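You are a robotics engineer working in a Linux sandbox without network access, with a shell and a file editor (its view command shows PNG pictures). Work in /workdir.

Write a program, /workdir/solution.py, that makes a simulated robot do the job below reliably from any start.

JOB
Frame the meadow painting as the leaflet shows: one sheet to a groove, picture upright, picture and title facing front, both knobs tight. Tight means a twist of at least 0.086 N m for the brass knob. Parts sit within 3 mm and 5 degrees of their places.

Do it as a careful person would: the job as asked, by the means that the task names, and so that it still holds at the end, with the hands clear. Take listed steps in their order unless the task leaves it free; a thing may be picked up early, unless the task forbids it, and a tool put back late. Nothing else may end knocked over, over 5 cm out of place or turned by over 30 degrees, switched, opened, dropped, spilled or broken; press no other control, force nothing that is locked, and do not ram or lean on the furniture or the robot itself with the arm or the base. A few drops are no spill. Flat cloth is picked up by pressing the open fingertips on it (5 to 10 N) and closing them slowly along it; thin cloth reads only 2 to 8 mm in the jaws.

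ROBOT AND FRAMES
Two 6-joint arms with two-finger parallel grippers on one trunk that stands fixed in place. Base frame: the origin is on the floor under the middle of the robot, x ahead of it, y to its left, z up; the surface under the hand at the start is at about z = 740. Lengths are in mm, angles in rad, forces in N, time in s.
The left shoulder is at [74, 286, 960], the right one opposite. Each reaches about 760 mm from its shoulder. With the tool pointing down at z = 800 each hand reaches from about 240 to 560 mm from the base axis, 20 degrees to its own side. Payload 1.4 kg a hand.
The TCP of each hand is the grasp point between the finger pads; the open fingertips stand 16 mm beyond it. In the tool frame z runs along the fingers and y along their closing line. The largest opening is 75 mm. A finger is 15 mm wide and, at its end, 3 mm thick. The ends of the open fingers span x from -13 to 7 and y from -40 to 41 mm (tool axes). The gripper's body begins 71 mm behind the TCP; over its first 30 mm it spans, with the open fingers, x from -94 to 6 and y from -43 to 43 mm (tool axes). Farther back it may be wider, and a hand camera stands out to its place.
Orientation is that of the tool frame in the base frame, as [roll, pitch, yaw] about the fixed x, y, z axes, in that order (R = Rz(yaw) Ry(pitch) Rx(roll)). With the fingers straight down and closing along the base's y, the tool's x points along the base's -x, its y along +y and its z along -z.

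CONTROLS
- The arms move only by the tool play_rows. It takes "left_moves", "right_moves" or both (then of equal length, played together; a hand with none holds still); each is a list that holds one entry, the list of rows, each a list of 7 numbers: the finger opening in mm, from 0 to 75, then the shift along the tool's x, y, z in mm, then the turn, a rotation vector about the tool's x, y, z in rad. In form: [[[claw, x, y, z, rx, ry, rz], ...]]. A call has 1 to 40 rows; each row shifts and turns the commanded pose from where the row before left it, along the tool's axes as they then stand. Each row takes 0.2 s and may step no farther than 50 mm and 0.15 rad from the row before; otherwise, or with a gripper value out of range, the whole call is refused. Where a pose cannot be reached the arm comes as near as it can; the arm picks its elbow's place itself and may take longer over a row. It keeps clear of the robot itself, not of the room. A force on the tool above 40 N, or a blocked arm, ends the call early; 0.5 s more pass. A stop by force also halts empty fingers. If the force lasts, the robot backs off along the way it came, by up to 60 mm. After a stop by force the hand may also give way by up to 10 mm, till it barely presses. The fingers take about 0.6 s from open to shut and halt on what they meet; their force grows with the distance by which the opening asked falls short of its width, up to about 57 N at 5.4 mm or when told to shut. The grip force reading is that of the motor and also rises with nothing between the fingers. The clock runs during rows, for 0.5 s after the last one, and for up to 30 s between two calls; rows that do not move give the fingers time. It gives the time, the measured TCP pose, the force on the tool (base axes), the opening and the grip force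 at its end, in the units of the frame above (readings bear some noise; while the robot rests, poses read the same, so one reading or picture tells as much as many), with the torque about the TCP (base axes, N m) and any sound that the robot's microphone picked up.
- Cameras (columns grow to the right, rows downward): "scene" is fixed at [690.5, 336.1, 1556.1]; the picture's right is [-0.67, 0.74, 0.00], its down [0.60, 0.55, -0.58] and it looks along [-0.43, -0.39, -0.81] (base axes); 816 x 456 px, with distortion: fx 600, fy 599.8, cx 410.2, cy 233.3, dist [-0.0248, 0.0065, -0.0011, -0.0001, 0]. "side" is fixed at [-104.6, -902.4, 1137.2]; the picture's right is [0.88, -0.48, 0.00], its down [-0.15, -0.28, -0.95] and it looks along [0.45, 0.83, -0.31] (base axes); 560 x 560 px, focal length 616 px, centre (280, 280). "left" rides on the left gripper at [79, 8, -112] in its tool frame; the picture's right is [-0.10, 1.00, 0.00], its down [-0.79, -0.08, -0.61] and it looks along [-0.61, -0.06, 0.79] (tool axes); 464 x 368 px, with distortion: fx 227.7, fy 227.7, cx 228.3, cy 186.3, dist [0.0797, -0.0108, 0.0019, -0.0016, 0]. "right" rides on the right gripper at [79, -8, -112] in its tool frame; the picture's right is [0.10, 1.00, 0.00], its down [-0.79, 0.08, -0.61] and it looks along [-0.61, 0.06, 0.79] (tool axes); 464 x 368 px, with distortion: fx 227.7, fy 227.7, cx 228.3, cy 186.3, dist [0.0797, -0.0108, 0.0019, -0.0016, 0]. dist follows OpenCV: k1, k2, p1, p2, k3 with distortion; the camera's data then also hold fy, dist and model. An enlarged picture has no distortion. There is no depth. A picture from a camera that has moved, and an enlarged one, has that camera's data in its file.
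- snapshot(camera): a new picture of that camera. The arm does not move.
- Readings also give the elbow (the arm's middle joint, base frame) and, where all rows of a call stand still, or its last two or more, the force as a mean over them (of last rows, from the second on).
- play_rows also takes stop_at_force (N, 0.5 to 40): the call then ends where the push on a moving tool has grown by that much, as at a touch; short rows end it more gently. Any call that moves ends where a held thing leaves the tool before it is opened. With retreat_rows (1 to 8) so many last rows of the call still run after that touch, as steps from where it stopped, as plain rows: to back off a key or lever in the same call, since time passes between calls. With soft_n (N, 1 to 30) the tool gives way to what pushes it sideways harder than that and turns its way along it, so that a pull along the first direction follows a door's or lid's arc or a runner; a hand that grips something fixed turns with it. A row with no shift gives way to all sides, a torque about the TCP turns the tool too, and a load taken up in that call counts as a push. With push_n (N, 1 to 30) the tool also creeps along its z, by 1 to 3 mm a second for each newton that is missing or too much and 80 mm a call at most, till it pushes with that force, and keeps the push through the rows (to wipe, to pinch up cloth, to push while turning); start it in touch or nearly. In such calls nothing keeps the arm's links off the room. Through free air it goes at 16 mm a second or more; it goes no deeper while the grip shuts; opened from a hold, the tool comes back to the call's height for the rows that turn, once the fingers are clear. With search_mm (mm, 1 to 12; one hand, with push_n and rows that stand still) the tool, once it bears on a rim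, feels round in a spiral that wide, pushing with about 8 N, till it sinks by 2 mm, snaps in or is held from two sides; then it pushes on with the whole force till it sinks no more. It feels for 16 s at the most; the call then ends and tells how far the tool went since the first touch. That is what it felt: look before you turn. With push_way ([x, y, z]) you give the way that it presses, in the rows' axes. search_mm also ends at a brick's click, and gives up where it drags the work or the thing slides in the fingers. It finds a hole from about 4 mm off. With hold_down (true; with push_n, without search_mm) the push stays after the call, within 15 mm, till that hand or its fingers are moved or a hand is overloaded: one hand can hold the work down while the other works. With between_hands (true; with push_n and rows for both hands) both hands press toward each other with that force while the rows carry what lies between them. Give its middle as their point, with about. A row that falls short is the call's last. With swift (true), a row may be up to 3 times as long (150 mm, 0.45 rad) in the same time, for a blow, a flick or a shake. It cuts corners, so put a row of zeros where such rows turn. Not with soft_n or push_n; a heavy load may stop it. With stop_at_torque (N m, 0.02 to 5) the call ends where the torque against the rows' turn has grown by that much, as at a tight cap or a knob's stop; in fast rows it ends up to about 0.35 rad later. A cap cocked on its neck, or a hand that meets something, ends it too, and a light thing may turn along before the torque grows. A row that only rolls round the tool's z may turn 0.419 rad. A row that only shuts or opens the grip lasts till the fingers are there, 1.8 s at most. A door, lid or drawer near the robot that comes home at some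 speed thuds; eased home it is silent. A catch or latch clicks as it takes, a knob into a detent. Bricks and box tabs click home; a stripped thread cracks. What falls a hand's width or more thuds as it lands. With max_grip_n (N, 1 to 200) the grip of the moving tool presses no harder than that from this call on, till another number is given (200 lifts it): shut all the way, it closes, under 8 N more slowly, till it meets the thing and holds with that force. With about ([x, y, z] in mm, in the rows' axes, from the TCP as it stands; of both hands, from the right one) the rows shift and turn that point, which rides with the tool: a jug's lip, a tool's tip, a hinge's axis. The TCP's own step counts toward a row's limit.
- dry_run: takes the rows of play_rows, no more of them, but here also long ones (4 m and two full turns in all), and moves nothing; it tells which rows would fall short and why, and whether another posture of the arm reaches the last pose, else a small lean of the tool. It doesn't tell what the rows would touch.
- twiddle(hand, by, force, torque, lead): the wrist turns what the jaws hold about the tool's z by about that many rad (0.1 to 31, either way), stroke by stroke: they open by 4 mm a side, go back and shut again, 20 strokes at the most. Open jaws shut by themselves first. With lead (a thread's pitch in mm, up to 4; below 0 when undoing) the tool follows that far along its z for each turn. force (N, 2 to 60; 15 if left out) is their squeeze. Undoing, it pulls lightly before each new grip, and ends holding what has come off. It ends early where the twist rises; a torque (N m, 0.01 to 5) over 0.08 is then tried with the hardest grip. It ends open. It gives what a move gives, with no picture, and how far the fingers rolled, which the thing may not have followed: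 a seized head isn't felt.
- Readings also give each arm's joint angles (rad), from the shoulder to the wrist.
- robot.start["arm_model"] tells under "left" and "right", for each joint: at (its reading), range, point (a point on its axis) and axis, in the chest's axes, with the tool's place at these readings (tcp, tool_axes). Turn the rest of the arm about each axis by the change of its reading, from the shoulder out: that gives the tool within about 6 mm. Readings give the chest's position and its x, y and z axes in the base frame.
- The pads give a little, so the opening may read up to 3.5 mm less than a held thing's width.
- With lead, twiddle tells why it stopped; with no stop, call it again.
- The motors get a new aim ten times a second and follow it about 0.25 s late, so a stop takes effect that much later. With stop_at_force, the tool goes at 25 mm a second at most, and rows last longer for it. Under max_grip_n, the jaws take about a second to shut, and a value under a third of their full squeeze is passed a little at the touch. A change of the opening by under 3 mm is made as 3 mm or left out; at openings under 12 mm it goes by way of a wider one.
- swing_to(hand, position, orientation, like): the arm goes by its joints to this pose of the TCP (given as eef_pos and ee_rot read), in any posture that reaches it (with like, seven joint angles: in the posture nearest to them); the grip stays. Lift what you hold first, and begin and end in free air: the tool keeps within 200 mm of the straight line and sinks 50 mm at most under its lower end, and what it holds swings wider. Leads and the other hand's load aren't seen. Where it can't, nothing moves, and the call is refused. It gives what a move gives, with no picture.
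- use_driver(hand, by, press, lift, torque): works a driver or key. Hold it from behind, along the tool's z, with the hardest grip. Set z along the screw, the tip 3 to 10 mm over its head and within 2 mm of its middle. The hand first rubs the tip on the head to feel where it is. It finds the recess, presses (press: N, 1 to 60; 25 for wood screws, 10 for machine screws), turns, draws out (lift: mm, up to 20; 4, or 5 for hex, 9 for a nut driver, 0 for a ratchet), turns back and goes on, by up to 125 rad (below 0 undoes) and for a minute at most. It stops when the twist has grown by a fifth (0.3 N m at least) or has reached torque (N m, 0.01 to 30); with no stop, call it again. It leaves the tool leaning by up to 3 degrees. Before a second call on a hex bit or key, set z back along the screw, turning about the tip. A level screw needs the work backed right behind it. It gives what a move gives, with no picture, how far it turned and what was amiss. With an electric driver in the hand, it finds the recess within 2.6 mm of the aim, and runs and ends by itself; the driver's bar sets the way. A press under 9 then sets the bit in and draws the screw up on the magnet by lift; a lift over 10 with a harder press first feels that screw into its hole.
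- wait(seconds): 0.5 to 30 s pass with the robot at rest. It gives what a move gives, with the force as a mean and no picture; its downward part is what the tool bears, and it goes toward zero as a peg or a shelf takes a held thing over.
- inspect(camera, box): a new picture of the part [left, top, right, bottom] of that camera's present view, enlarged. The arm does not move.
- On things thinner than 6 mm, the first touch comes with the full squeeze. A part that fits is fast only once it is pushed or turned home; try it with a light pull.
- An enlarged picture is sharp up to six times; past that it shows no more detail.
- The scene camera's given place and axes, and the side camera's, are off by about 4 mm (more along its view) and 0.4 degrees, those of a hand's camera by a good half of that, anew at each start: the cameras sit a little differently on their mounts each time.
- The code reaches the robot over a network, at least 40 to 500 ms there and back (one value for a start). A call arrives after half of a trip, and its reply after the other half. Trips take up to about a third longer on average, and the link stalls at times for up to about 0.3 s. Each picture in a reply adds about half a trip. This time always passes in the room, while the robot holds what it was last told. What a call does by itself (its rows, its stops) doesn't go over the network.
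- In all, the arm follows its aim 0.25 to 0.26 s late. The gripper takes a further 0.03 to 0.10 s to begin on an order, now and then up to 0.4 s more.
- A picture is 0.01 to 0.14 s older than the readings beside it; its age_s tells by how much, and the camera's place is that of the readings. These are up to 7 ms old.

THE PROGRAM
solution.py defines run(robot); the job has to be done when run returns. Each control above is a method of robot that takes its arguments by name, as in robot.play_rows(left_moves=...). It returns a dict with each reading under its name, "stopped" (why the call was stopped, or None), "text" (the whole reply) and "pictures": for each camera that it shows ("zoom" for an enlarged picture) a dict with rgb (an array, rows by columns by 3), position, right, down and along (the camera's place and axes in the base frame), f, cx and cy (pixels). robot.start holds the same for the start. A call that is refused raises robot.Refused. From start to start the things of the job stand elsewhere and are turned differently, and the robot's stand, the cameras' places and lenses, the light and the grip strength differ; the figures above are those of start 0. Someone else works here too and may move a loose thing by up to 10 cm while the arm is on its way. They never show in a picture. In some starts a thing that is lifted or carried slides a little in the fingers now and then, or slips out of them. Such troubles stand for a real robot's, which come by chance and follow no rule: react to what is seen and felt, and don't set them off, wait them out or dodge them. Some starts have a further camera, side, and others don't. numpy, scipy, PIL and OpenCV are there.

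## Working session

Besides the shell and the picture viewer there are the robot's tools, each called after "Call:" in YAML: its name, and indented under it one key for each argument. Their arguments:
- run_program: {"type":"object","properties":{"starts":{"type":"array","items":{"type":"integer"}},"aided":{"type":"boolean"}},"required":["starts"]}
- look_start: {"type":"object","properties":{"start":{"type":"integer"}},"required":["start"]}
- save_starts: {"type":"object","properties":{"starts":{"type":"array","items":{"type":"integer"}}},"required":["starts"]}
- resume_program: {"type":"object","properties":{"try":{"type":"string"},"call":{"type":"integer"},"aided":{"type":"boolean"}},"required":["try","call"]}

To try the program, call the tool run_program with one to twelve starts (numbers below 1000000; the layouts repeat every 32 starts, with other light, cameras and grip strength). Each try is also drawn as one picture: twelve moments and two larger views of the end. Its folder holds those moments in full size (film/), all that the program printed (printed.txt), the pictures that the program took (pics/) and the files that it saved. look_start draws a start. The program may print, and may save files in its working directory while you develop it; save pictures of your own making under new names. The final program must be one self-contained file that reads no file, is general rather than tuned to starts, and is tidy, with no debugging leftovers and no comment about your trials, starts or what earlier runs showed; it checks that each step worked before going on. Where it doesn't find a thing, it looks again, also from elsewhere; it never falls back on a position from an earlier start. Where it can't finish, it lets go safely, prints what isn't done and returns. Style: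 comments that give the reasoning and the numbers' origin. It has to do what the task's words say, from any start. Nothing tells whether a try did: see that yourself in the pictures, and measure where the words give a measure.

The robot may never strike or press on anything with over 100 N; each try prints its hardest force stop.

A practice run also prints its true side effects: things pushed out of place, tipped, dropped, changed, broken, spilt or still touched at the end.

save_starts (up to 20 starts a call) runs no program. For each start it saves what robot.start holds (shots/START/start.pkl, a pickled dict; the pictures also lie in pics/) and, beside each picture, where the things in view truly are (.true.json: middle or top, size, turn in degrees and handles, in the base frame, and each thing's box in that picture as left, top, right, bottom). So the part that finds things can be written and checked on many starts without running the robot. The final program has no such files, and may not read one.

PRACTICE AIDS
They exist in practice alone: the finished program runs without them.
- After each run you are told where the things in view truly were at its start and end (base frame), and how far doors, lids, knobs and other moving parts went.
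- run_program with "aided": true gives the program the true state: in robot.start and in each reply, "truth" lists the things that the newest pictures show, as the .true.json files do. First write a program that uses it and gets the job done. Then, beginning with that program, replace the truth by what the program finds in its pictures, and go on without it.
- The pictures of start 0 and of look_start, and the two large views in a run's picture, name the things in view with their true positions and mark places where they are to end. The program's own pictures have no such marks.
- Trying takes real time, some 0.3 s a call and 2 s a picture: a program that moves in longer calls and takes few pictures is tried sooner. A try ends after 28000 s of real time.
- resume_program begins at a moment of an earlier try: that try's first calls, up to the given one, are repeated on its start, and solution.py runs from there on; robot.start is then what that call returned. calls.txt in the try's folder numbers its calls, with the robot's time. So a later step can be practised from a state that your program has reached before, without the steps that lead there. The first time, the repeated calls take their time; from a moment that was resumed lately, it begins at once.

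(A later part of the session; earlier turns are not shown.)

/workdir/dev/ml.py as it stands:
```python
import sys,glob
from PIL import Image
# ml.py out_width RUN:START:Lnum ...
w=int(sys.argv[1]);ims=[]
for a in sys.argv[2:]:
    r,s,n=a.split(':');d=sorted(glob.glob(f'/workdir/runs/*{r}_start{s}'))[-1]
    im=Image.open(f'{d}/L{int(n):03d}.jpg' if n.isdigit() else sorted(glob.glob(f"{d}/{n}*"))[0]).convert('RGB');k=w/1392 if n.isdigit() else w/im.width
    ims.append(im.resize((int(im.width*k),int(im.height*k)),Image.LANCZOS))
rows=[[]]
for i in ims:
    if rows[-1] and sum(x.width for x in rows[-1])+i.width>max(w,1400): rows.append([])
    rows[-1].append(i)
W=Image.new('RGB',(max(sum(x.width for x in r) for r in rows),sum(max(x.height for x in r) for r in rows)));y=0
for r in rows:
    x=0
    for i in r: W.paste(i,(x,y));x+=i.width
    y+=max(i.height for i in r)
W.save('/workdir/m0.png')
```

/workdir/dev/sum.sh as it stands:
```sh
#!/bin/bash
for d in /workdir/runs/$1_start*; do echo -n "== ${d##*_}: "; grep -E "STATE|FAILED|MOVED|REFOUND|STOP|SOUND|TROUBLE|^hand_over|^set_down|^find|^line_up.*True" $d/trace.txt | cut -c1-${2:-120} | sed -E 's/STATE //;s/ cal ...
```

```bash
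cd /workdir; dev/sum.sh 043 110; for s in 10 7; do d=runs/043_start$s; awk '/STATE top rail/,/STATE first knob/' $d/trace.txt | cut -c1-220 | tail -22; done
```

```text
== start10:   MOVED frame foot [439.0 -22.0 752.0] -88.00 1 c113;first upright 117 cpu65;second upright 145 cpu68;bottom rail 175 cpu72;HO;backing board 246 cpu82;HO;meadow painting 303 cpu89;window mount 347 cpu104;HO;clear pane 405 cpu115;top rail 446 cpu132;TROUBLE Trouble: the top rail is not where it should be. c449;top rail 463 cpu140;HO;first knob 550 cpu157;TROUBLE Trouble: no hand can turn the first knob. c578;first knob 580 cpu164;TROUBLE Trouble: no hand can turn the first knob. c580;first knob 582 cpu165;TROUBLE Trouble: no hand can turn the first knob. c582;first knob 584 cpu165;TROUBLE Trouble: no hand can turn the first knob. c584;first knob 586 cpu165;TROUBLE Trouble: no hand can turn the first knob. c586;
== start15: first upright 122 cpu66;  STOP stopped in row 5 (right hand): the held thing left the tool; the commanded pose is now the measured one;TROUBLE Trouble: the first upright slipped out of the right hand. c131;TROUBLE Trouble: the first upright is nowhere to be seen. c224;TROUBLE Trouble: the first upright is nowhere to be seen. c326;first upright 380 cpu246;TROUBLE Trouble: there is no way to take the first upright. c380;first upright 382 cpu246;TROUBLE Trouble: there is no way to take the first upright. c382;
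== start16:   MOVED frame foot [429.0 -135.0 751.0] -91.00 0 c159;first upright 163 cpu80;second upright 189 cpu82;HO;bottom rail 229 cpu89;backing board 282 cpu97;HO;meadow painting 340 cpu106;window mount 385 cpu113;clear pane 424 cpu121;top rail 472 cpu135;first knob 502 cpu143;second knob 746 cpu156;title block 993 cpu167;
== start18:   MOVED frame foot [365.0 15.0 751.0] -83.00 0 c161;TROUBLE Trouble: the foot is not where it should be. c171;  MOVED frame foot [421.0 11.0 752.0] -89.00 1 c187;first upright 191 cpu105;second upright 225 cpu109;HO;bottom rail 261 cpu114;SD;backing board 346 cpu133;HO;meadow painting 393 cpu139;window mount 430 cpu148;clear pane 473 cpu157;top rail 518 cpu166;first knob 545 cpu170;second knob 691 cpu188;title block 831 cpu197;SD;
== start2:   MOVED frame foot [416.0 -97.0 751.0] -91.00 0 c115;first upright 119 cpu57;second upright 145 cpu60;HO;bottom rail 182 cpu66;SD;SD;backing board 299 cpu92;HO;meadow painting 361 cpu100;window mount 402 cpu113;clear pane 447 cpu120;top rail 493 cpu127;first knob 524 cpu135;second knob 664 cpu142;title block 816 cpu151;SD;
== start7:   MOVED frame foot [439.0 -57.0 752.0] -91.00 0 c112;first upright 116 cpu68;second upright 146 cpu93;bottom rail 178 cpu98;SD;SD;backing board 270 cpu119;HO;meadow painting 319 cpu125;window mount 370 cpu135;clear pane 407 cpu142;top rail 449 cpu152;  STOP stopped in row 8 (right hand): the held thing left the tool; the commanded pose is now the measured one;TROUBLE Trouble: the top rail slipped out of the right hand. c458;top rail 464 cpu157;HO;  STOP stopped in row 6 (left hand): the held thing left the tool; the commanded pose is now the measured one;TROUBLE Trouble: the top rail slipped out of the left hand. c475;top rail 489 cpu167;first knob 525 cpu176;TROUBLE Trouble: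 no hand can turn the first knob. c563;first knob 565 cpu184;TROUBLE Trouble: no hand can turn the first knob. c565;first knob 567 cpu184;TROUBLE Trouble: no hand can turn the first knob. c567;first knob 569 cpu184;TROUBLE Trouble: no hand can turn the first knob. c569;first knob 571 cpu184;TROUBLE Trouble: no hand can turn the first knob. c571;
  settle 1.00 [-0.3 0.2 -0.9] trim [0.3 -0.4 -1.9] c517
  width 31.40 of 32.00 49.90 [-0.2 0 0.3 0 0.2 0]
fit_part left top rail c519
  L070 le+ri+sc+ri top:525/0.81 foot:61/0.98 u1:268/0.91 u2:174/0.93 bottom:5/0.83 top[0.3 -0.2 0.1 0 0.3 0] foot[0 0.8 0 0 0 0.1]
  L071 le+ri+sc+ri+ri top:665/0.81 foot:73/0.97 u1:378/0.93 u2:273/0.92 bottom:26/0.81 top[0.3 -0.2 0.1 0 0.2 0] foot[0.2 1.0 0 0 0 0.2]
    at top [-0.7 -1.0 37.3 0.2 0.5 0] err[0.3 -1.0 0.3] tilt1/179 c527
insert left top rail  c527
  settle 0.70 [0.4 0 1.4] trim [0.9 -1.1 3.8] c533
  L072 le+ri+sc+ri top:654/0.90 foot:128/0.98 u1:249/0.90 u2:325/0.95 bottom:65/0.87 top[0 0 -0.1 0 0 0] foot[0.5 0.6 0 0 0 0.1]
    at top [-1.1 -0.4 29.8 0.6 0.7 0] err[0 -0.4 0.8] tilt1/179 c538
  settle 0.70 [0 -0.1 -0.4] trim [1.6 -0.6 4.3] c541
  above 23.50
  above 23.50
  above 23.50
  above 4.96
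wiggle left top rail  2 c543
  above 4.55
  above 4.55
let_go left top rail foot 14 c545
  L073 sc+ri+le top:514/0.91 foot:116/0.96 u1:156/0.95 u2:191/0.93 bottom:25/0.69 top[-0.2 -1.2 4.8 -0.1 0.2 -0.2] foot[0.4 0.5 0 0 0 -0.1]
    sits top [0.1 -0.6 4.8 -0.1 0.2 -0.1] err[-0.2 -0.7 -0.2] tilt0/180 c550
STATE first knob call 550 cpu157
  settle 1.50 [-0.2 1.2 -0.2] trim [0.8 0.9 1.1] c494
  settle 1.00 [0.6 0.1 0.8] trim [0.7 1.7 0.5] c496
  width 31.40 of 32.00 59.40 [-0.5 0 -0.6 0 0.1 0]
fit_part right top rail c498
  L069 ri+sc+le top:468/0.86 foot:116/0.99 u1:233/0.92 u2:148/0.95 bottom:52/0.75 top[-0.2 -0.6 -0.4 0 0.2 0.2] foot[-0.2 0.1 0 0 0 -0.1]
  L070 ri+sc+le+le top:595/0.83 foot:153/0.89 u1:298/0.89 u2:268/0.97 bottom:103/0.80 top[-0.3 -0.6 -0.5 0 0.2 0.2] foot[0.2 0.2 0 0 0 -0.1]
    at top [0.3 -4.1 36.1 -0.3 0.4 -0.3] err[-0.6 -0.3 0.1] tilt0/179 c505
insert right top rail  c505
  settle 0.70 [0.1 0 0] trim [0.2 2.2 6.5] c511
  L071 ri+le+sc+le top:603/0.88 foot:154/0.82 u1:266/0.88 u2:279/0.94 bottom:83/0.86 top[-0.1 0 0 0.2 0.1 0] foot[0.3 -0.2 0 0 0 0]
    at top [-0.2 0.2 30.9 -0.2 1.1 -0.1] err[-1.0 -0.2 -0.1] tilt1/179 c516
  above 21.45
  above 21.45
  above 21.45
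  above 5.03
wiggle right top rail  2 c518
  above 4.51
  above 4.51
let_go right top rail foot 14 c520
  L072 sc+ri+le top:511/0.94 foot:142/0.95 u1:174/0.93 u2:167/0.92 bottom:69/0.93 top[0.4 0.6 4.8 0.1 0 -0.4] foot[0.1 -0.6 0 0 0 0]
    sits top [0.3 0.8 4.8 0.1 0 -0.4] err[-0.6 -0.7 -0.2] tilt0/180 c525
STATE first knob call 525 cpu176
```

```bash
cd /workdir; for s in 10 7; do d=runs/043_start$s; awk '/STATE top rail/,/fit_part/' $d/trace.txt | grep -v -E "settle|rival|suspects" | cut -c1-200 | head -40; echo; done; python dev/ml.py 1392 043:10:73
```

```text
STATE top rail call 446 cpu132
take right top rail tool[0 6 21 110 110 -30] c446
  L060 ri top:8/0.06 board:104/0.95 top[-1.0 0.4 0 0 0 -0.3]
TROUBLE Trouble: the top rail is not where it should be. c449
withdraw left c449
retreat left c449
withdraw right c450
retreat right c450
locate top rail c451
  confirm top rail False [358.0 -354.0 761.0 0 0 8.0] -> [ 358. -354.  771.] h8 lean0 truth ([424.0, -332.0, 771.0], 12.0, 0) None c455
  L061 ri+ri top:165/0.61 top[5.3 -1.2 -1.4 -1.2 13.9 0.8]
park left c455
park right c456
  slab [-2.9 0.9 0 0 0 -0.5] foot-truth [-3.3 -6.0 0]
  confirm top rail True [418.0 -339.0 761.0 0 0 11.0] -> [ 417. -337.  770.] h11 lean180 truth ([424.0, -332.0, 771.0], 12.0, 0) None c463
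  L062 ri+ri top:262/0.98 top[0.5 0.1 0.9 0 0.1 0]
STATE top rail call 463 cpu140
take right top rail tool[0 -47 0 0 0 -90] c463
  L063 ri top:97/0.99 top[-0.6 1.1 0.1 -0.1 0 0.3]
  width 31.40 of 32.00 50.20 [0.1 0 -0.5 0 0.3 0]
hand_over right top rail tool[0 7 20 104 104 -38]  c472
  L064 le+ri top:103/0.82 top[-0.1 -0.5 -1.3 -0.3 0 0]
  width 31.40 of 32.00 50.50 [0.1 0 0.2 0 -0.3 0]
fit_part left top rail c484

STATE top rail call 449 cpu152
take right top rail tool[0 5 21 116 116 -21] c449
  L063 ri top:136/0.93 board:114/0.98 top[-0.1 -0.1 0 0 0 0]
  width 31.20 of 32.00 58.80 [-0.4 0 -0.3 0 0.1 0]
fit_part right top rail c457
STATE top rail call 464 cpu157
take left top rail tool[0 -53 0 -35 -35 -85] c464
park right c464
  L065 le top:73/1.00 top[-0.2 0.9 -0.1 -0.2 0.2 0]
  width 31.40 of 32.00 58.90 [0.3 0 0.4 0 0.3 0]
hand_over left top rail tool[0 -28 21 -110 110 30]  c474
  STOP stopped in row 6 (left hand): the held thing left the tool; the commanded pose is now the measured one
TROUBLE Trouble: the top rail slipped out of the left hand. c475
withdraw left c475
retreat left c475
withdraw right c476
retreat right c476
locate top rail c477
  confirm top rail False [426.0 -331.0 756.0 0 -90 0] -> [ 416. -331.  756.] h135 lean90 truth ([327.0, -368.0, 771.0], 28.0, 180) None c481
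  L066 ri+ri top:105/0.43 top[-0.6 0.3 1.1 0.8 -0.9 0]
park left c481
park right c482
  slab [-9.4 2.6 0 0 0 0.2] foot-truth [-8.0 3.4 0]
  confirm top rail True [319.0 -366.0 761.0 0 0 -151.0] -> [ 319. -365.  771.] h-151 lean0 truth ([327.0, -368.0, 771.0], 28.0, 180) None c489
  L067 ri+ri top:304/0.99 top[-0.7 -0.9 -0.3 0.1 0.1 -0.1]
STATE top rail call 489 cpu167
take right top rail tool[0 -5 21 -116 116 21] c489
  L068 ri top:128/0.99 top[0.1 0.9 0.5 0 0.1 -0.3]
  width 31.40 of 32.00 59.40 [-0.5 0 -0.6 0 0.1 0]
fit_part right top rail c498
```

View /workdir/m0.png

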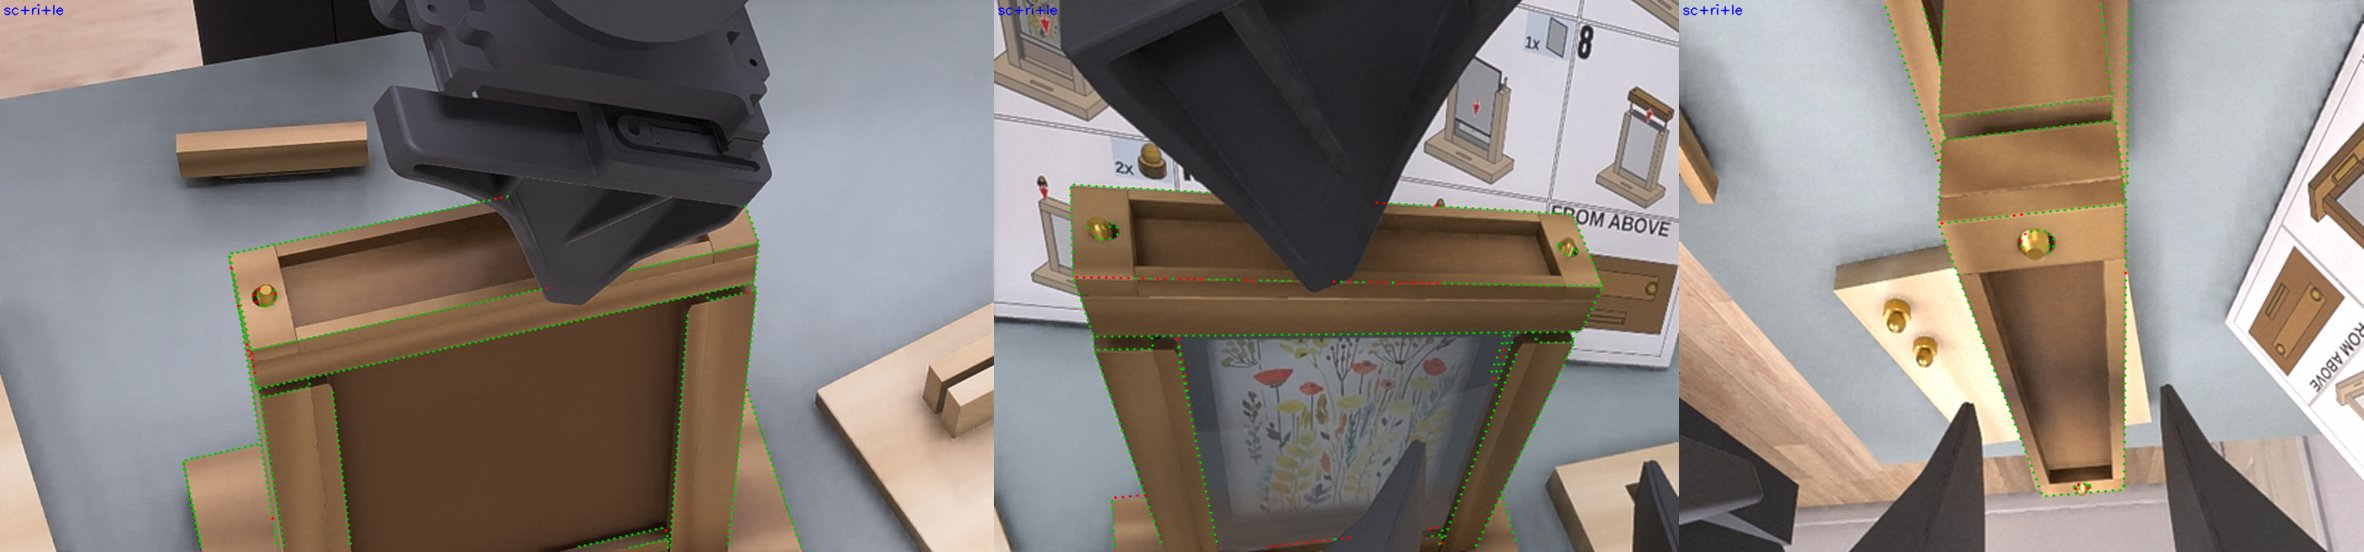

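```bash
cd /workdir; grep -H -E "slipped out|REFOUND" runs/0[2-4]*/trace.txt | cut -c6-130; ls -d runs/03[0-9]* runs/04* | wc -l; d=runs/043_start15; awk '/STATE first upright call 122/,0' $d/trace.txt | grep -v -E "settle|rival|suspects|park|withdraw|retreat|nopath" | cut -c1-200 | head -60
```

```text
043_start15/trace.txt:TROUBLE Trouble: the first upright slipped out of the right hand. c131
043_start7/trace.txt:TROUBLE Trouble: the top rail slipped out of the right hand. c458
043_start7/trace.txt:TROUBLE Trouble: the top rail slipped out of the left hand. c475
42
STATE first upright call 122 cpu66
take right first upright tool[-4 3 148 0 170 0] c122
  L021 ri u1:103/0.99 board:72/1.00 u2:183/0.99 u1[0 0 0 0 0 0]
  width 19.60 of 20.00 55.00 [0.2 0 0.5 0 0.2 0]
fit_part right first upright c130
  STOP stopped in row 5 (right hand): the held thing left the tool; the commanded pose is now the measured one
TROUBLE Trouble: the first upright slipped out of the right hand. c131
locate first upright c134
  confirm first upright False [591.0 -269.0 756.0 0 -90 0] -> [ 507. -266.  756.] h135 lean90 truth ([401.0, -254.0, 762.0], -12.0, 87) None c138
  L022 ri+ri u1:252/0.51 u1[2.6 -3.3 2.0 -5.7 2.0 1.4]
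  slab [5.9 -1.8 0 0 0 -0.4] foot-truth [3.8 -5.4 0]
  confirm first upright False [511.0 -315.0 777.0 80 62.0 -80] -> [ 493. -397.  777.] h121 lean90 truth ([490.0, -404.0, 845.0], -12.0, 0) None c145
  L023 ri+ri u1:92/0.36 u1[3.9 -3.5 1.3 -1.1 -0.4 -8.4]
  slab [5.9 -1.7 0 0 0 -0.4] foot-truth [3.8 -5.4 0]
  confirm first upright False [440 -554.0 777.0 -82.0 -60 -82.0] -> [ 469. -474.  777.] h27 lean90 truth ([490.0, -404.0, 845.0], -12.0, 0) None c162
  L024 ri+ri u1:115/0.61 u1[6.1 1.9 -0.4 -0.2 0.1 5.6]
  confirm first upright False [112.0 -45.0 756.0 -27.0 87.0 27.0] -> [180.   5. 756.] h-101 lean90 truth ([401.0, -254.0, 762.0], -12.0, 87) None c166
  L025 ri+ri u1:129/0.50 u1[-0.3 -1.3 0.4 -0.5 -0.9 0]
  confirm first upright False [295.0 200 756.0 18.0 -89.0 18.0] -> [216. 170. 756.] h158 lean90 truth ([401.0, -254.0, 762.0], -12.0, 87) None c170
  L026 le+le u1:216/0.62 u1[0.4 -0.4 0.2 -0.2 -0.2 0.9]
  confirm first upright False [99.0 117.0 756.0 -18.0 89.0 18.0] -> [175. 152. 756.] h-112 lean90 truth ([401.0, -254.0, 762.0], -12.0, 87) None c174
  L027 le+le u1:234/0.52 u1[0.3 -0.4 0.2 0 0.5 -0.2]
  confirm first upright False [551.0 -271.0 756.0 -123.0 9.0 123.0] -> [ 467. -261.  756.] h37 lean90 truth ([401.0, -254.0, 762.0], -12.0, 87) None c180
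  L028 ri+ri u1:229/0.74 u1[1.1 2.0 -1.5 3.1 -2.4 -12.6]
  confirm first upright False [582.0 -274.0 756.0 -123.0 8.0 123.0] -> [ 498. -265.  756.] h37 lean90 truth ([401.0, -254.0, 762.0], -12.0, 87) None c184
  L029 ri+ri u1:208/0.58 u1[2.7 -3.0 3.7 0.1 3.5 -4.4]
  confirm first upright False [362.0 373.0 756.0 -86.0 57.0 86.0] -> [327. 450. 756.] h-22 lean90 truth ([401.0, -254.0, 762.0], -12.0, 87) None c212
  L030 le+le u1:0/0.00 u1[0.2 0 0.2 0.2 0.6 0.1]
  confirm first upright False [97.0 136.0 756.0 -24.0 88.0 24.0] -> [168. 182. 756.] h-104 lean90 truth ([401.0, -254.0, 762.0], -12.0, 87) None c216
  L031 le+le u1:118/0.61 u1[-2.3 0 -0.3 6.0 0.5 -4.3]
  confirm first upright False [126.0 225.0 756.0 -35.0 85.0 35.0] -> [183. 287. 756.] h-90 lean90 truth ([401.0, -254.0, 762.0], -12.0, 87) None c220
  L032 le+le u1:237/0.52 u1[-2.9 -4.0 1.3 0.2 1.0 2.9]
  confirm first upright False [286.0 250 756.0 24.0 -88.0 24.0] -> [212. 209. 756.] h166 lean90 truth ([401.0, -254.0, 762.0], -12.0, 87) None c224
  L033 le+le u1:249/0.60 u1[-0.8 -1.7 -1.2 0.1 0 6.3]
TROUBLE Trouble: the first upright is nowhere to be seen. c224
locate first upright c226
  confirm first upright False [286.0 250 756.0 24.0 -88.0 24.0] -> [212. 209. 756.] h166 lean90 truth ([401.0, -254.0, 762.0], -12.0, 87) None c230
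  L034 le+le u1:256/0.54 u1[-1.0 -0.2 -1.3 -0.4 1.2 -2.6]
  slab [5.9 -1.7 0 0 0 -0.4] foot-truth [3.8 -5.4 0]
  confirm first upright False [207.0 233.0 753.0 -90 0 0] -> [207. 317. 750.] h-0 lean90 truth ([401.0, -254.0, 762.0], -12.0, 87) None c238
  L035 le+le u1:241/0.65 u1[0.1 -0.3 0.3 -0.3 0.1 1.3]
  confirm first upright False [206.0 276.0 753.0 -90 1.0 -1.0] -> [208. 360. 750.] h-1 lean90 truth ([401.0, -254.0, 762.0], -12.0, 87) None c242
  L036 le+le u1:193/0.57 u1[-0.6 0.1 -0.6 0.2 0.1 0.3]
  slab [5.9 -1.8 0 0 0 -0.4] foot-truth [3.8 -5.4 0]
  confirm first upright False [440 -554.0 777.0 -82.0 -60 -82.0] -> [ 469. -474.  777.] h27 lean90 truth ([490.0, -404.0, 845.0], -12.0, 0) None c259
  L037 ri+ri u1:116/0.34 u1[0 0.3 0.6 0.4 0 -0.2]
  confirm first upright False [275.0 67.0 756.0 27.0 -87.0 27.0] -> [204.  21. 756.] h170 lean90 truth ([401.0, -254.0, 762.0], -12.0, 87) None c263
  L038 le+le u1:236/0.61 u1[-0.2 0.5 -0.1 -0.9 -0.2 -1.2]
  confirm first upright False [86.0 -34.0 756.0 -107.0 -34.0 -107.0] -> [157.  12. 756.] h-10 lean90 truth ([401.0, -254.0, 762.0], -12.0, 87) None c267
  L039 ri+ri u1:205/0.55 u1[0.1 0.5 -1.0 0 0.6 -3.6]
  confirm first upright False [208.0 324.0 753.0 -90 -1.0 1.0] -> [207. 409. 750.] h1 lean90 truth ([401.0, -254.0, 762.0], -12.0, 87) None c271
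  L040 le+le u1:314/0.68 u1[1.4 0.2 0.2 0.6 3.5 -1.8]
  confirm first upright False [281.0 287.0 756.0 28.0 -87.0 28.0] -> [211. 241. 756.] h171 lean90 truth ([401.0, -254.0, 762.0], -12.0, 87) None c278
  L041 le+le u1:258/0.60 u1[-2.9 -2.2 0.3 -0.2 0.1 -11.6]
  confirm first upright False [103.0 160 756.0 -28.0 87.0 28.0] -> [170. 212. 756.] h-99 lean90 truth ([401.0, -254.0, 762.0], -12.0, 87) None c282
  L042 le+le u1:202/0.57 u1[-7.4 -0.8 0.7 -0.1 10.6 0.2]
  confirm first upright False [208.0 290 753.0 -90 0 0] -> [207. 374. 750.] h1 lean90 truth ([401.0, -254.0, 762.0], -12.0, 87) None c286
  L043 le+le u1:210/0.66 u1[1.9 -1.1 0.1 -0.1 0.6 -5.1]
  confirm first upright False [206.0 -277.0 756.0 70 69.0 -70] -> [ 208. -362.  756.] h134 lean90 truth ([401.0, -254.0, 762.0], -12.0, 87) None c314
  L044 ri+ri u1:234/0.70 u1[-0.7 0.5 0.7 -0.3 0.6 -2.9]
```

View /workdir/runs/043_start15/film.png

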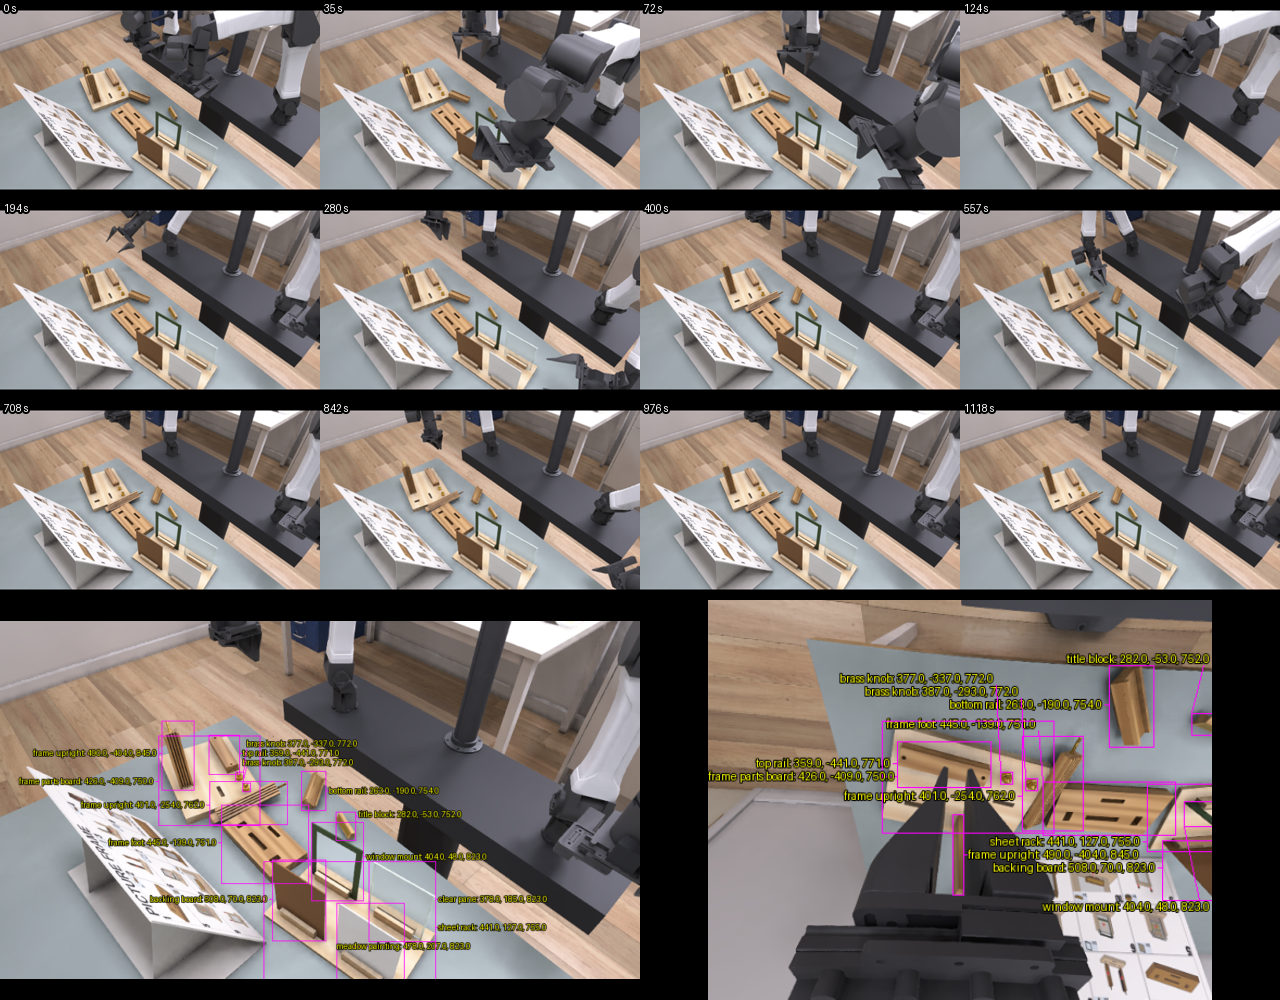

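```bash
cd /workdir; grep -l "left the tool" runs/*/trace.txt runs/*/printed.txt 2>/dev/null; ls runs | tr '\n' ' ' | sed 's/_start/:/g' | cut -c1-2500; echo; cat dev/slides.py; for r in 031 032 040 041 043; do python dev/slides.py $r; done 2>&1 | cut -c1-260
```

```text
runs/020_start1/trace.txt
runs/041_start11/trace.txt
runs/043_start15/trace.txt
runs/043_start7/trace.txt
runs/020_start1/printed.txt
002:0 003:5 004:0 005:0 006:19 006:5 006:6 007:0 007:7 007:8 008:0 008:8 009:0 009:8 010:6 011:0 011:5 011:6 012:0 012:1 012:5 012:6 013:1 014:1 015:1 016:1 017:1 018:1 019:1 020:1 021:1 022:1 023:1 023:11 023:14 023:3 023:8 023:9 024:1 024:11 024:3 024:8 024:9 025:12 025:13 025:15 025:16 025:2 025:3 025:4 025:51 026:12 026:13 026:15 026:16 026:2 026:3 026:4 026:51 027:1 027:13 027:15 027:3 028:1 028:13 028:15 028:3 029:15 030:15 031:13 031:2 031:3 031:4 032:0 032:1 032:14 032:3 032:7 032:8 033:8 034:8 035:8 036:7 037:3 038:7 039:3 040:0 040:3 040:5 040:6 040:8 040:9 041:10 041:11 041:12 041:16 041:17 041:19 042:10 042:15 042:16 042:18 042:2 042:7 043:10 043:15 043:16 043:18 043:2 043:7 

import re,glob,sys
for f in sorted(glob.glob('/workdir/runs/0[2-9]*_start*/trace.txt')):
    if int(f.split('/')[3][:3])<int(sys.argv[1]): continue
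    ctx='';n=0;out=[]
    for l in open(f):
        if re.match(r'(take|hand_over|set_down|fit_part|let_go|screw|locate|press|insert|thread)',l): ctx=l.split()[0]+' '+l.split()[-1]
        m=re.match(r'  (L\d+) \S+ (\w+):(\d+)/([\d.]+).*? \2\[([^\]]*)\]',l)
        if m and ctx.split()[:1] in(['hand_over'],['fit_part'],['set_down'],['insert'],['thread']):
            v=[float(x) for x in m[5].split()];n+=1
            if m[2] not in('foot','rack','board') and (max(map(abs,v[:3]))>3 or max(map(abs,v[3:]))>2.5 or float(m[4])<0.55): out.append(f'   {ctx} {m[1]} {m[2]} {m[3]}/{m[4]} {v}')
    print(f.split('/')[3],n);print(*out[:7],sep='\n') if out else 0
031_start13 58
   hand_over c424 L046 meadow 165/0.69 [-0.6, 6.6, 1.8, 2.4, -0.6, -0.8]
   fit_part c444 L048 meadow 401/0.84 [0.6, -5.1, 0.5, -2.3, -0.2, 0.0]
031_start2 52
   set_down c218 L021 bottom 120/0.65 [2.2, 1.7, -3.7, -5.2, 0.3, 1.1]
   set_down c250 L025 bottom 55/0.48 [0.5, -2.7, -3.4, 2.5, -0.1, -0.2]
   set_down c282 L029 bottom 112/0.63 [-2.9, -3.5, -25.0, -3.8, 0.0, 1.0]
   fit_part c670 L080 k1 61/0.74 [0.6, -3.9, -0.3, -1.4, -0.3, 0.0]
   fit_part c822 L093 k2 55/0.69 [0.5, -3.1, -0.5, -3.1, -0.2, 0.0]
031_start3 0
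031_start4 61
   insert c212 L020 u2 212/0.88 [4.2, -0.4, -1.1, -0.2, -2.7, -0.1]
   fit_part c423 L047 meadow 510/0.94 [0.4, 4.1, -0.5, 2.4, -0.1, 0.0]
   fit_part c462 L054 window 572/0.77 [0.6, 4.7, -1.2, 0.2, -0.2, 0.0]
   fit_part c793 L091 k2 46/0.79 [1.0, -1.3, -0.9, 3.7, 0.1, 0.1]
032_start0 50
   fit_part c758 L080 k2 42/0.60 [0.9, -2.0, -1.5, -2.7, -0.3, 0.0]
032_start1 80
   fit_part c688 L077 k2 54/0.78 [-0.5, 4.0, 0.1, -1.6, 0.1, 0.0]
   fit_part c688 L078 k2 70/0.71 [-0.5, 4.0, 0.1, -1.6, 0.1, 0.0]
   insert c972 L116 title 519/0.45 [-9.3, -1.3, 0.5, 0.2, 14.6, 1.1]
   insert c972 L117 title 331/0.52 [-3.2, 0.0, -1.3, 0.0, -2.1, -0.3]
   insert c972 L118 title 298/0.36 [-4.5, -1.3, -4.3, 1.0, 3.1, -0.9]
   insert c972 L119 title 431/0.46 [-3.2, -0.1, -1.3, 0.0, -2.1, -0.3]
   insert c972 L120 title 400/0.60 [1.7, -2.3, 3.1, -0.1, -11.3, -1.1]
032_start14 61
   hand_over c253 L021 u2 172/0.81 [-4.8, -1.3, 1.6, -0.2, 1.4, 0.1]
   fit_part c404 L040 backing 403/0.82 [1.1, 3.4, 3.0, 1.0, -0.3, 0.0]
   fit_part c469 L048 meadow 510/0.85 [0.2, 3.2, 0.6, 0.6, 0.1, 0.1]
   thread c475 L053 meadow 573/0.81 [0.6, 0.0, -3.3, 0.1, -0.1, -0.3]
   fit_part c564 L060 window 914/0.75 [1.1, 4.2, 0.1, 1.1, -0.3, 0.0]
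032_start3 24
   fit_part c494 L055 bottom 532/0.86 [-0.2, -3.2, 0.8, 0.4, 0.1, 0.1]
   fit_part c494 L056 bottom 628/0.83 [-0.2, -3.2, 0.8, 0.4, 0.1, 0.1]
032_start7 44
032_start8 34
   insert c182 L019 u2 239/0.91 [3.7, -0.1, 0.1, 0.0, -2.8, 0.0]
   insert c182 L020 u2 354/0.93 [3.7, -0.1, 0.0, 0.0, -2.9, 0.1]
033_start8 0
034_start8 0
035_start8 0
036_start7 0
037_start3 0
038_start7 7
039_start3 0
040_start0 51
   fit_part c219 L019 u2 293/0.76 [9.8, 64.7, 1.7, 25.6, -3.7, -0.6]
   fit_part c219 L020 u2 76/0.15 [2.0, -0.9, -0.4, -0.1, -0.6, 0.0]
   fit_part c228 L021 u2 83/0.16 [1.3, 0.7, 2.4, 0.6, -0.3, 0.0]
   fit_part c228 L022 u2 331/0.49 [1.6, 61.2, -16.8, 20.9, 0.1, -0.6]
   fit_part c228 L023 u2 285/0.42 [2.2, 57.7, -2.9, 21.8, -0.4, -0.2]
   fit_part c239 L024 u2 88/0.19 [1.0, -4.3, 0.6, -1.4, -0.3, 0.0]
   fit_part c239 L025 u2 198/0.29 [1.3, 62.3, -16.8, 22.9, 0.2, 0.3]
040_start3 46
   set_down c230 L021 bottom 83/0.90 [0.6, 1.7, 2.5, -4.3, 0.6, -0.7]
040_start5 44
040_start6 46
   fit_part c653 L073 k2 49/0.72 [0.2, -1.2, -0.1, -3.2, -0.1, 0.0]
   insert c659 L075 k2 51/0.77 [0.1, -0.5, -1.4, 4.5, 0.1, 0.0]
040_start8 51
   fit_part c536 L058 k1 59/0.70 [-0.7, 3.1, -1.2, 4.5, 0.1, 0.0]
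040_start9 51
041_start10 0
041_start11 56
   fit_part c134 L012 u2 305/0.89 [-0.5, -0.4, -3.9, 0.0, 0.1, 0.2]
041_start12 44
   fit_part c142 L014 u2 379/0.92 [-0.6, 1.9, -4.8, 1.1, 0.0, -0.1]
041_start16 0
041_start17 45
041_start19 42
   fit_part c326 L039 window 388/0.71 [-0.3, 3.6, -1.6, 0.3, 0.1, 0.1]
   fit_part c364 L045 clear 184/0.65 [0.1, 3.6, -0.3, 0.4, -0.1, 0.2]
042_start10 0
042_start15 0
042_start16 0
042_start18 0
042_start2 0
042_start7 0
043_start10 41
   hand_over c185 L023 bottom 184/0.93 [-1.0, 4.1, -0.5, -0.3, 0.1, -0.3]
043_start15 0
043_start16 43
043_start18 48
   thread c299 L045 bottom 553/0.90 [0.4, 1.0, -2.0, 3.7, -0.1, 0.5]
   thread c299 L049 bottom 453/0.87 [0.1, 0.5, -2.8, 4.1, -0.2, 0.2]
043_start2 44
   fit_part c319 L043 backing 259/0.92 [0.6, 3.1, -0.1, 1.2, -0.3, 0.1]
043_start7 35
032_start0 50
   fit_part c758 L080 k2 42/0.60 [0.9, -2.0, -1.5, -2.7, -0.3, 0.0]
032_start1 80
   fit_part c688 L077 k2 54/0.78 [-0.5, 4.0, 0.1, -1.6, 0.1, 0.0]
   fit_part c688 L078 k2 70/0.71 [-0.5, 4.0, 0.1, -1.6, 0.1, 0.0]
   insert c972 L116 title 519/0.45 [-9.3, -1.3, 0.5, 0.2, 14.6, 1.1]
   insert c972 L117 title 331/0.52 [-3.2, 0.0, -1.3, 0.0, -2.1, -0.3]
   insert c972 L118 title 298/0.36 [-4.5, -1.3, -4.3, 1.0, 3.1, -0.9]
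   insert c972 L119 title 431/0.46 [-3.2, -0.1, -1.3, 0.0, -2.1, -0.3]
   insert c972 L120 title 400/0.60 [1.7, -2.3, 3.1, -0.1, -11.3, -1.1]
032_start14 61
   hand_over c253 L021 u2 172/0.81 [-4.8, -1.3, 1.6, -0.2, 1.4, 0.1]
   fit_part c404 L040 backing 403/0.82 [1.1, 3.4, 3.0, 1.0, -0.3, 0.0]
   fit_part c469 L048 meadow 510/0.85 [0.2, 3.2, 0.6, 0.6, 0.1, 0.1]
   thread c475 L053 meadow 573/0.81 [0.6, 0.0, -3.3, 0.1, -0.1, -0.3]
   fit_part c564 L060 window 914/0.75 [1.1, 4.2, 0.1, 1.1, -0.3, 0.0]
032_start3 24
   fit_part c494 L055 bottom 532/0.86 [-0.2, -3.2, 0.8, 0.4, 0.1, 0.1]
   fit_part c494 L056 bottom 628/0.83 [-0.2, -3.2, 0.8, 0.4, 0.1, 0.1]
032_start7 44
032_start8 34
   insert c182 L019 u2 239/0.91 [3.7, -0.1, 0.1, 0.0, -2.8, 0.0]
   insert c182 L020 u2 354/0.93 [3.7, -0.1, 0.0, 0.0, -2.9, 0.1]
033_start8 0
034_start8 0
035_start8 0
036_start7 0
037_start3 0
038_start7 7
039_start3 0
040_start0 51
   fit_part c219 L019 u2 293/0.76 [9.8, 64.7, 1.7, 25.6, -3.7, -0.6]
   fit_part c219 L020 u2 76/0.15 [2.0, -0.9, -0.4, -0.1, -0.6, 0.0]
   fit_part c228 L021 u2 83/0.16 [1.3, 0.7, 2.4, 0.6, -0.3, 0.0]
   fit_part c228 L022 u2 331/0.49 [1.6, 61.2, -16.8, 20.9, 0.1, -0.6]
   fit_part c228 L023 u2 285/0.42 [2.2, 57.7, -2.9, 21.8, -0.4, -0.2]
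   fit_part c239 L024 u2 88/0.19 [1.0, -4.3, 0.6, -1.4, -0.3, 0.0]
   fit_part c239 L025 u2 198/0.29 [1.3, 62.3, -16.8, 22.9, 0.2, 0.3]
040_start3 46
   set_down c230 L021 bottom 83/0.90 [0.6, 1.7, 2.5, -4.3, 0.6, -0.7]
040_start5 44
040_start6 46
   fit_part c653 L073 k2 49/0.72 [0.2, -1.2, -0.1, -3.2, -0.1, 0.0]
   insert c659 L075 k2 51/0.77 [0.1, -0.5, -1.4, 4.5, 0.1, 0.0]
040_start8 51
   fit_part c536 L058 k1 59/0.70 [-0.7, 3.1, -1.2, 4.5, 0.1, 0.0]
040_start9 51
041_start10 0
041_start11 56
   fit_part c134 L012 u2 305/0.89 [-0.5, -0.4, -3.9, 0.0, 0.1, 0.2]
041_start12 44
   fit_part c142 L014 u2 379/0.92 [-0.6, 1.9, -4.8, 1.1, 0.0, -0.1]
041_start16 0
041_start17 45
041_start19 42
   fit_part c326 L039 window 388/0.71 [-0.3, 3.6, -1.6, 0.3, 0.1, 0.1]
   fit_part c364 L045 clear 184/0.65 [0.1, 3.6, -0.3, 0.4, -0.1, 0.2]
042_start10 0
042_start15 0
042_start16 0
042_start18 0
042_start2 0
042_start7 0
043_start10 41
   hand_over c185 L023 bottom 184/0.93 [-1.0, 4.1, -0.5, -0.3, 0.1, -0.3]
043_start15 0
043_start16 43
043_start18 48
   thread c299 L045 bottom 553/0.90 [0.4, 1.0, -2.0, 3.7, -0.1, 0.5]
   thread c299 L049 bottom 453/0.87 [0.1, 0.5, -2.8, 4.1, -0.2, 0.2]
043_start2 44
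   fit_part c319 L043 backing 259/0.92 [0.6, 3.1, -0.1, 1.2, -0.3, 0.1]
043_start7 35
040_start0 51
   fit_part c219 L019 u2 293/0.76 [9.8, 64.7, 1.7, 25.6, -3.7, -0.6]
   fit_part c219 L020 u2 76/0.15 [2.0, -0.9, -0.4, -0.1, -0.6, 0.0]
   fit_part c228 L021 u2 83/0.16 [1.3, 0.7, 2.4, 0.6, -0.3, 0.0]
   fit_part c228 L022 u2 331/0.49 [1.6, 61.2, -16.8, 20.9, 0.1, -0.6]
   fit_part c228 L023 u2 285/0.42 [2.2, 57.7, -2.9, 21.8, -0.4, -0.2]
   fit_part c239 L024 u2 88/0.19 [1.0, -4.3, 0.6, -1.4, -0.3, 0.0]
   fit_part c239 L025 u2 198/0.29 [1.3, 62.3, -16.8, 22.9, 0.2, 0.3]
040_start3 46
   set_down c230 L021 bottom 83/0.90 [0.6, 1.7, 2.5, -4.3, 0.6, -0.7]
040_start5 44
040_start6 46
   fit_part c653 L073 k2 49/0.72 [0.2, -1.2, -0.1, -3.2, -0.1, 0.0]
   insert c659 L075 k2 51/0.77 [0.1, -0.5, -1.4, 4.5, 0.1, 0.0]
040_start8 51
   fit_part c536 L058 k1 59/0.70 [-0.7, 3.1, -1.2, 4.5, 0.1, 0.0]
040_start9 51
041_start10 0
041_start11 56
   fit_part c134 L012 u2 305/0.89 [-0.5, -0.4, -3.9, 0.0, 0.1, 0.2]
041_start12 44
   fit_part c142 L014 u2 379/0.92 [-0.6, 1.9, -4.8, 1.1, 0.0, -0.1]
041_start16 0
041_start17 45
041_start19 42
   fit_part c326 L039 window 388/0.71 [-0.3, 3.6, -1.6, 0.3, 0.1, 0.1]
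   fit_part c364 L045 clear 184/0.65 [0.1, 3.6, -0.3, 0.4, -0.1, 0.2]
042_start10 0
042_start15 0
042_start16 0
042_start18 0
042_start2 0
042_start7 0
043_start10 41
   hand_over c185 L023 bottom 184/0.93 [-1.0, 4.1, -0.5, -0.3, 0.1, -0.3]
043_start15 0
043_start16 43
043_start18 48
   thread c299 L045 bottom 553/0.90 [0.4, 1.0, -2.0, 3.7, -0.1, 0.5]
   thread c299 L049 bottom 453/0.87 [0.1, 0.5, -2.8, 4.1, -0.2, 0.2]
043_start2 44
   fit_part c319 L043 backing 259/0.92 [0.6, 3.1, -0.1, 1.2, -0.3, 0.1]
043_start7 35
041_start10 0
041_start11 56
   fit_part c134 L012 u2 305/0.89 [-0.5, -0.4, -3.9, 0.0, 0.1, 0.2]
041_start12 44
   fit_part c142 L014 u2 379/0.92 [-0.6, 1.9, -4.8, 1.1, 0.0, -0.1]
041_start16 0
041_start17 45
041_start19 42
   fit_part c326 L039 window 388/0.71 [-0.3, 3.6, -1.6, 0.3, 0.1, 0.1]
   fit_part c364 L045 clear 184/0.65 [0.1, 3.6, -0.3, 0.4, -0.1, 0.2]
042_start10 0
042_start15 0
042_start16 0
042_start18 0
042_start2 0
042_start7 0
043_start10 41
   hand_over c185 L023 bottom 184/0.93 [-1.0, 4.1, -0.5, -0.3, 0.1, -0.3]
043_start15 0
043_start16 43
043_start18 48
   thread c299 L045 bottom 553/0.90 [0.4, 1.0, -2.0, 3.7, -0.1, 0.5]
   thread c299 L049 bottom 453/0.87 [0.1, 0.5, -2.8, 4.1, -0.2, 0.2]
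043_start2 44
   fit_part c319 L043 backing 259/0.92 [0.6, 3.1, -0.1, 1.2, -0.3, 0.1]
043_start7 35
043_start10 41
   hand_over c185 L023 bottom 184/0.93 [-1.0, 4.1, -0.5, -0.3, 0.1, -0.3]
043_start15 0
043_start16 43
043_start18 48
   thread c299 L045 bottom 553/0.90 [0.4, 1.0, -2.0, 3.7, -0.1, 0.5]
   thread c299 L049 bottom 453/0.87 [0.1, 0.5, -2.8, 4.1, -0.2, 0.2]
043_start2 44
   fit_part c319 L043 backing 259/0.92 [0.6, 3.1, -0.1, 1.2, -0.3, 0.1]
043_start7 35
```

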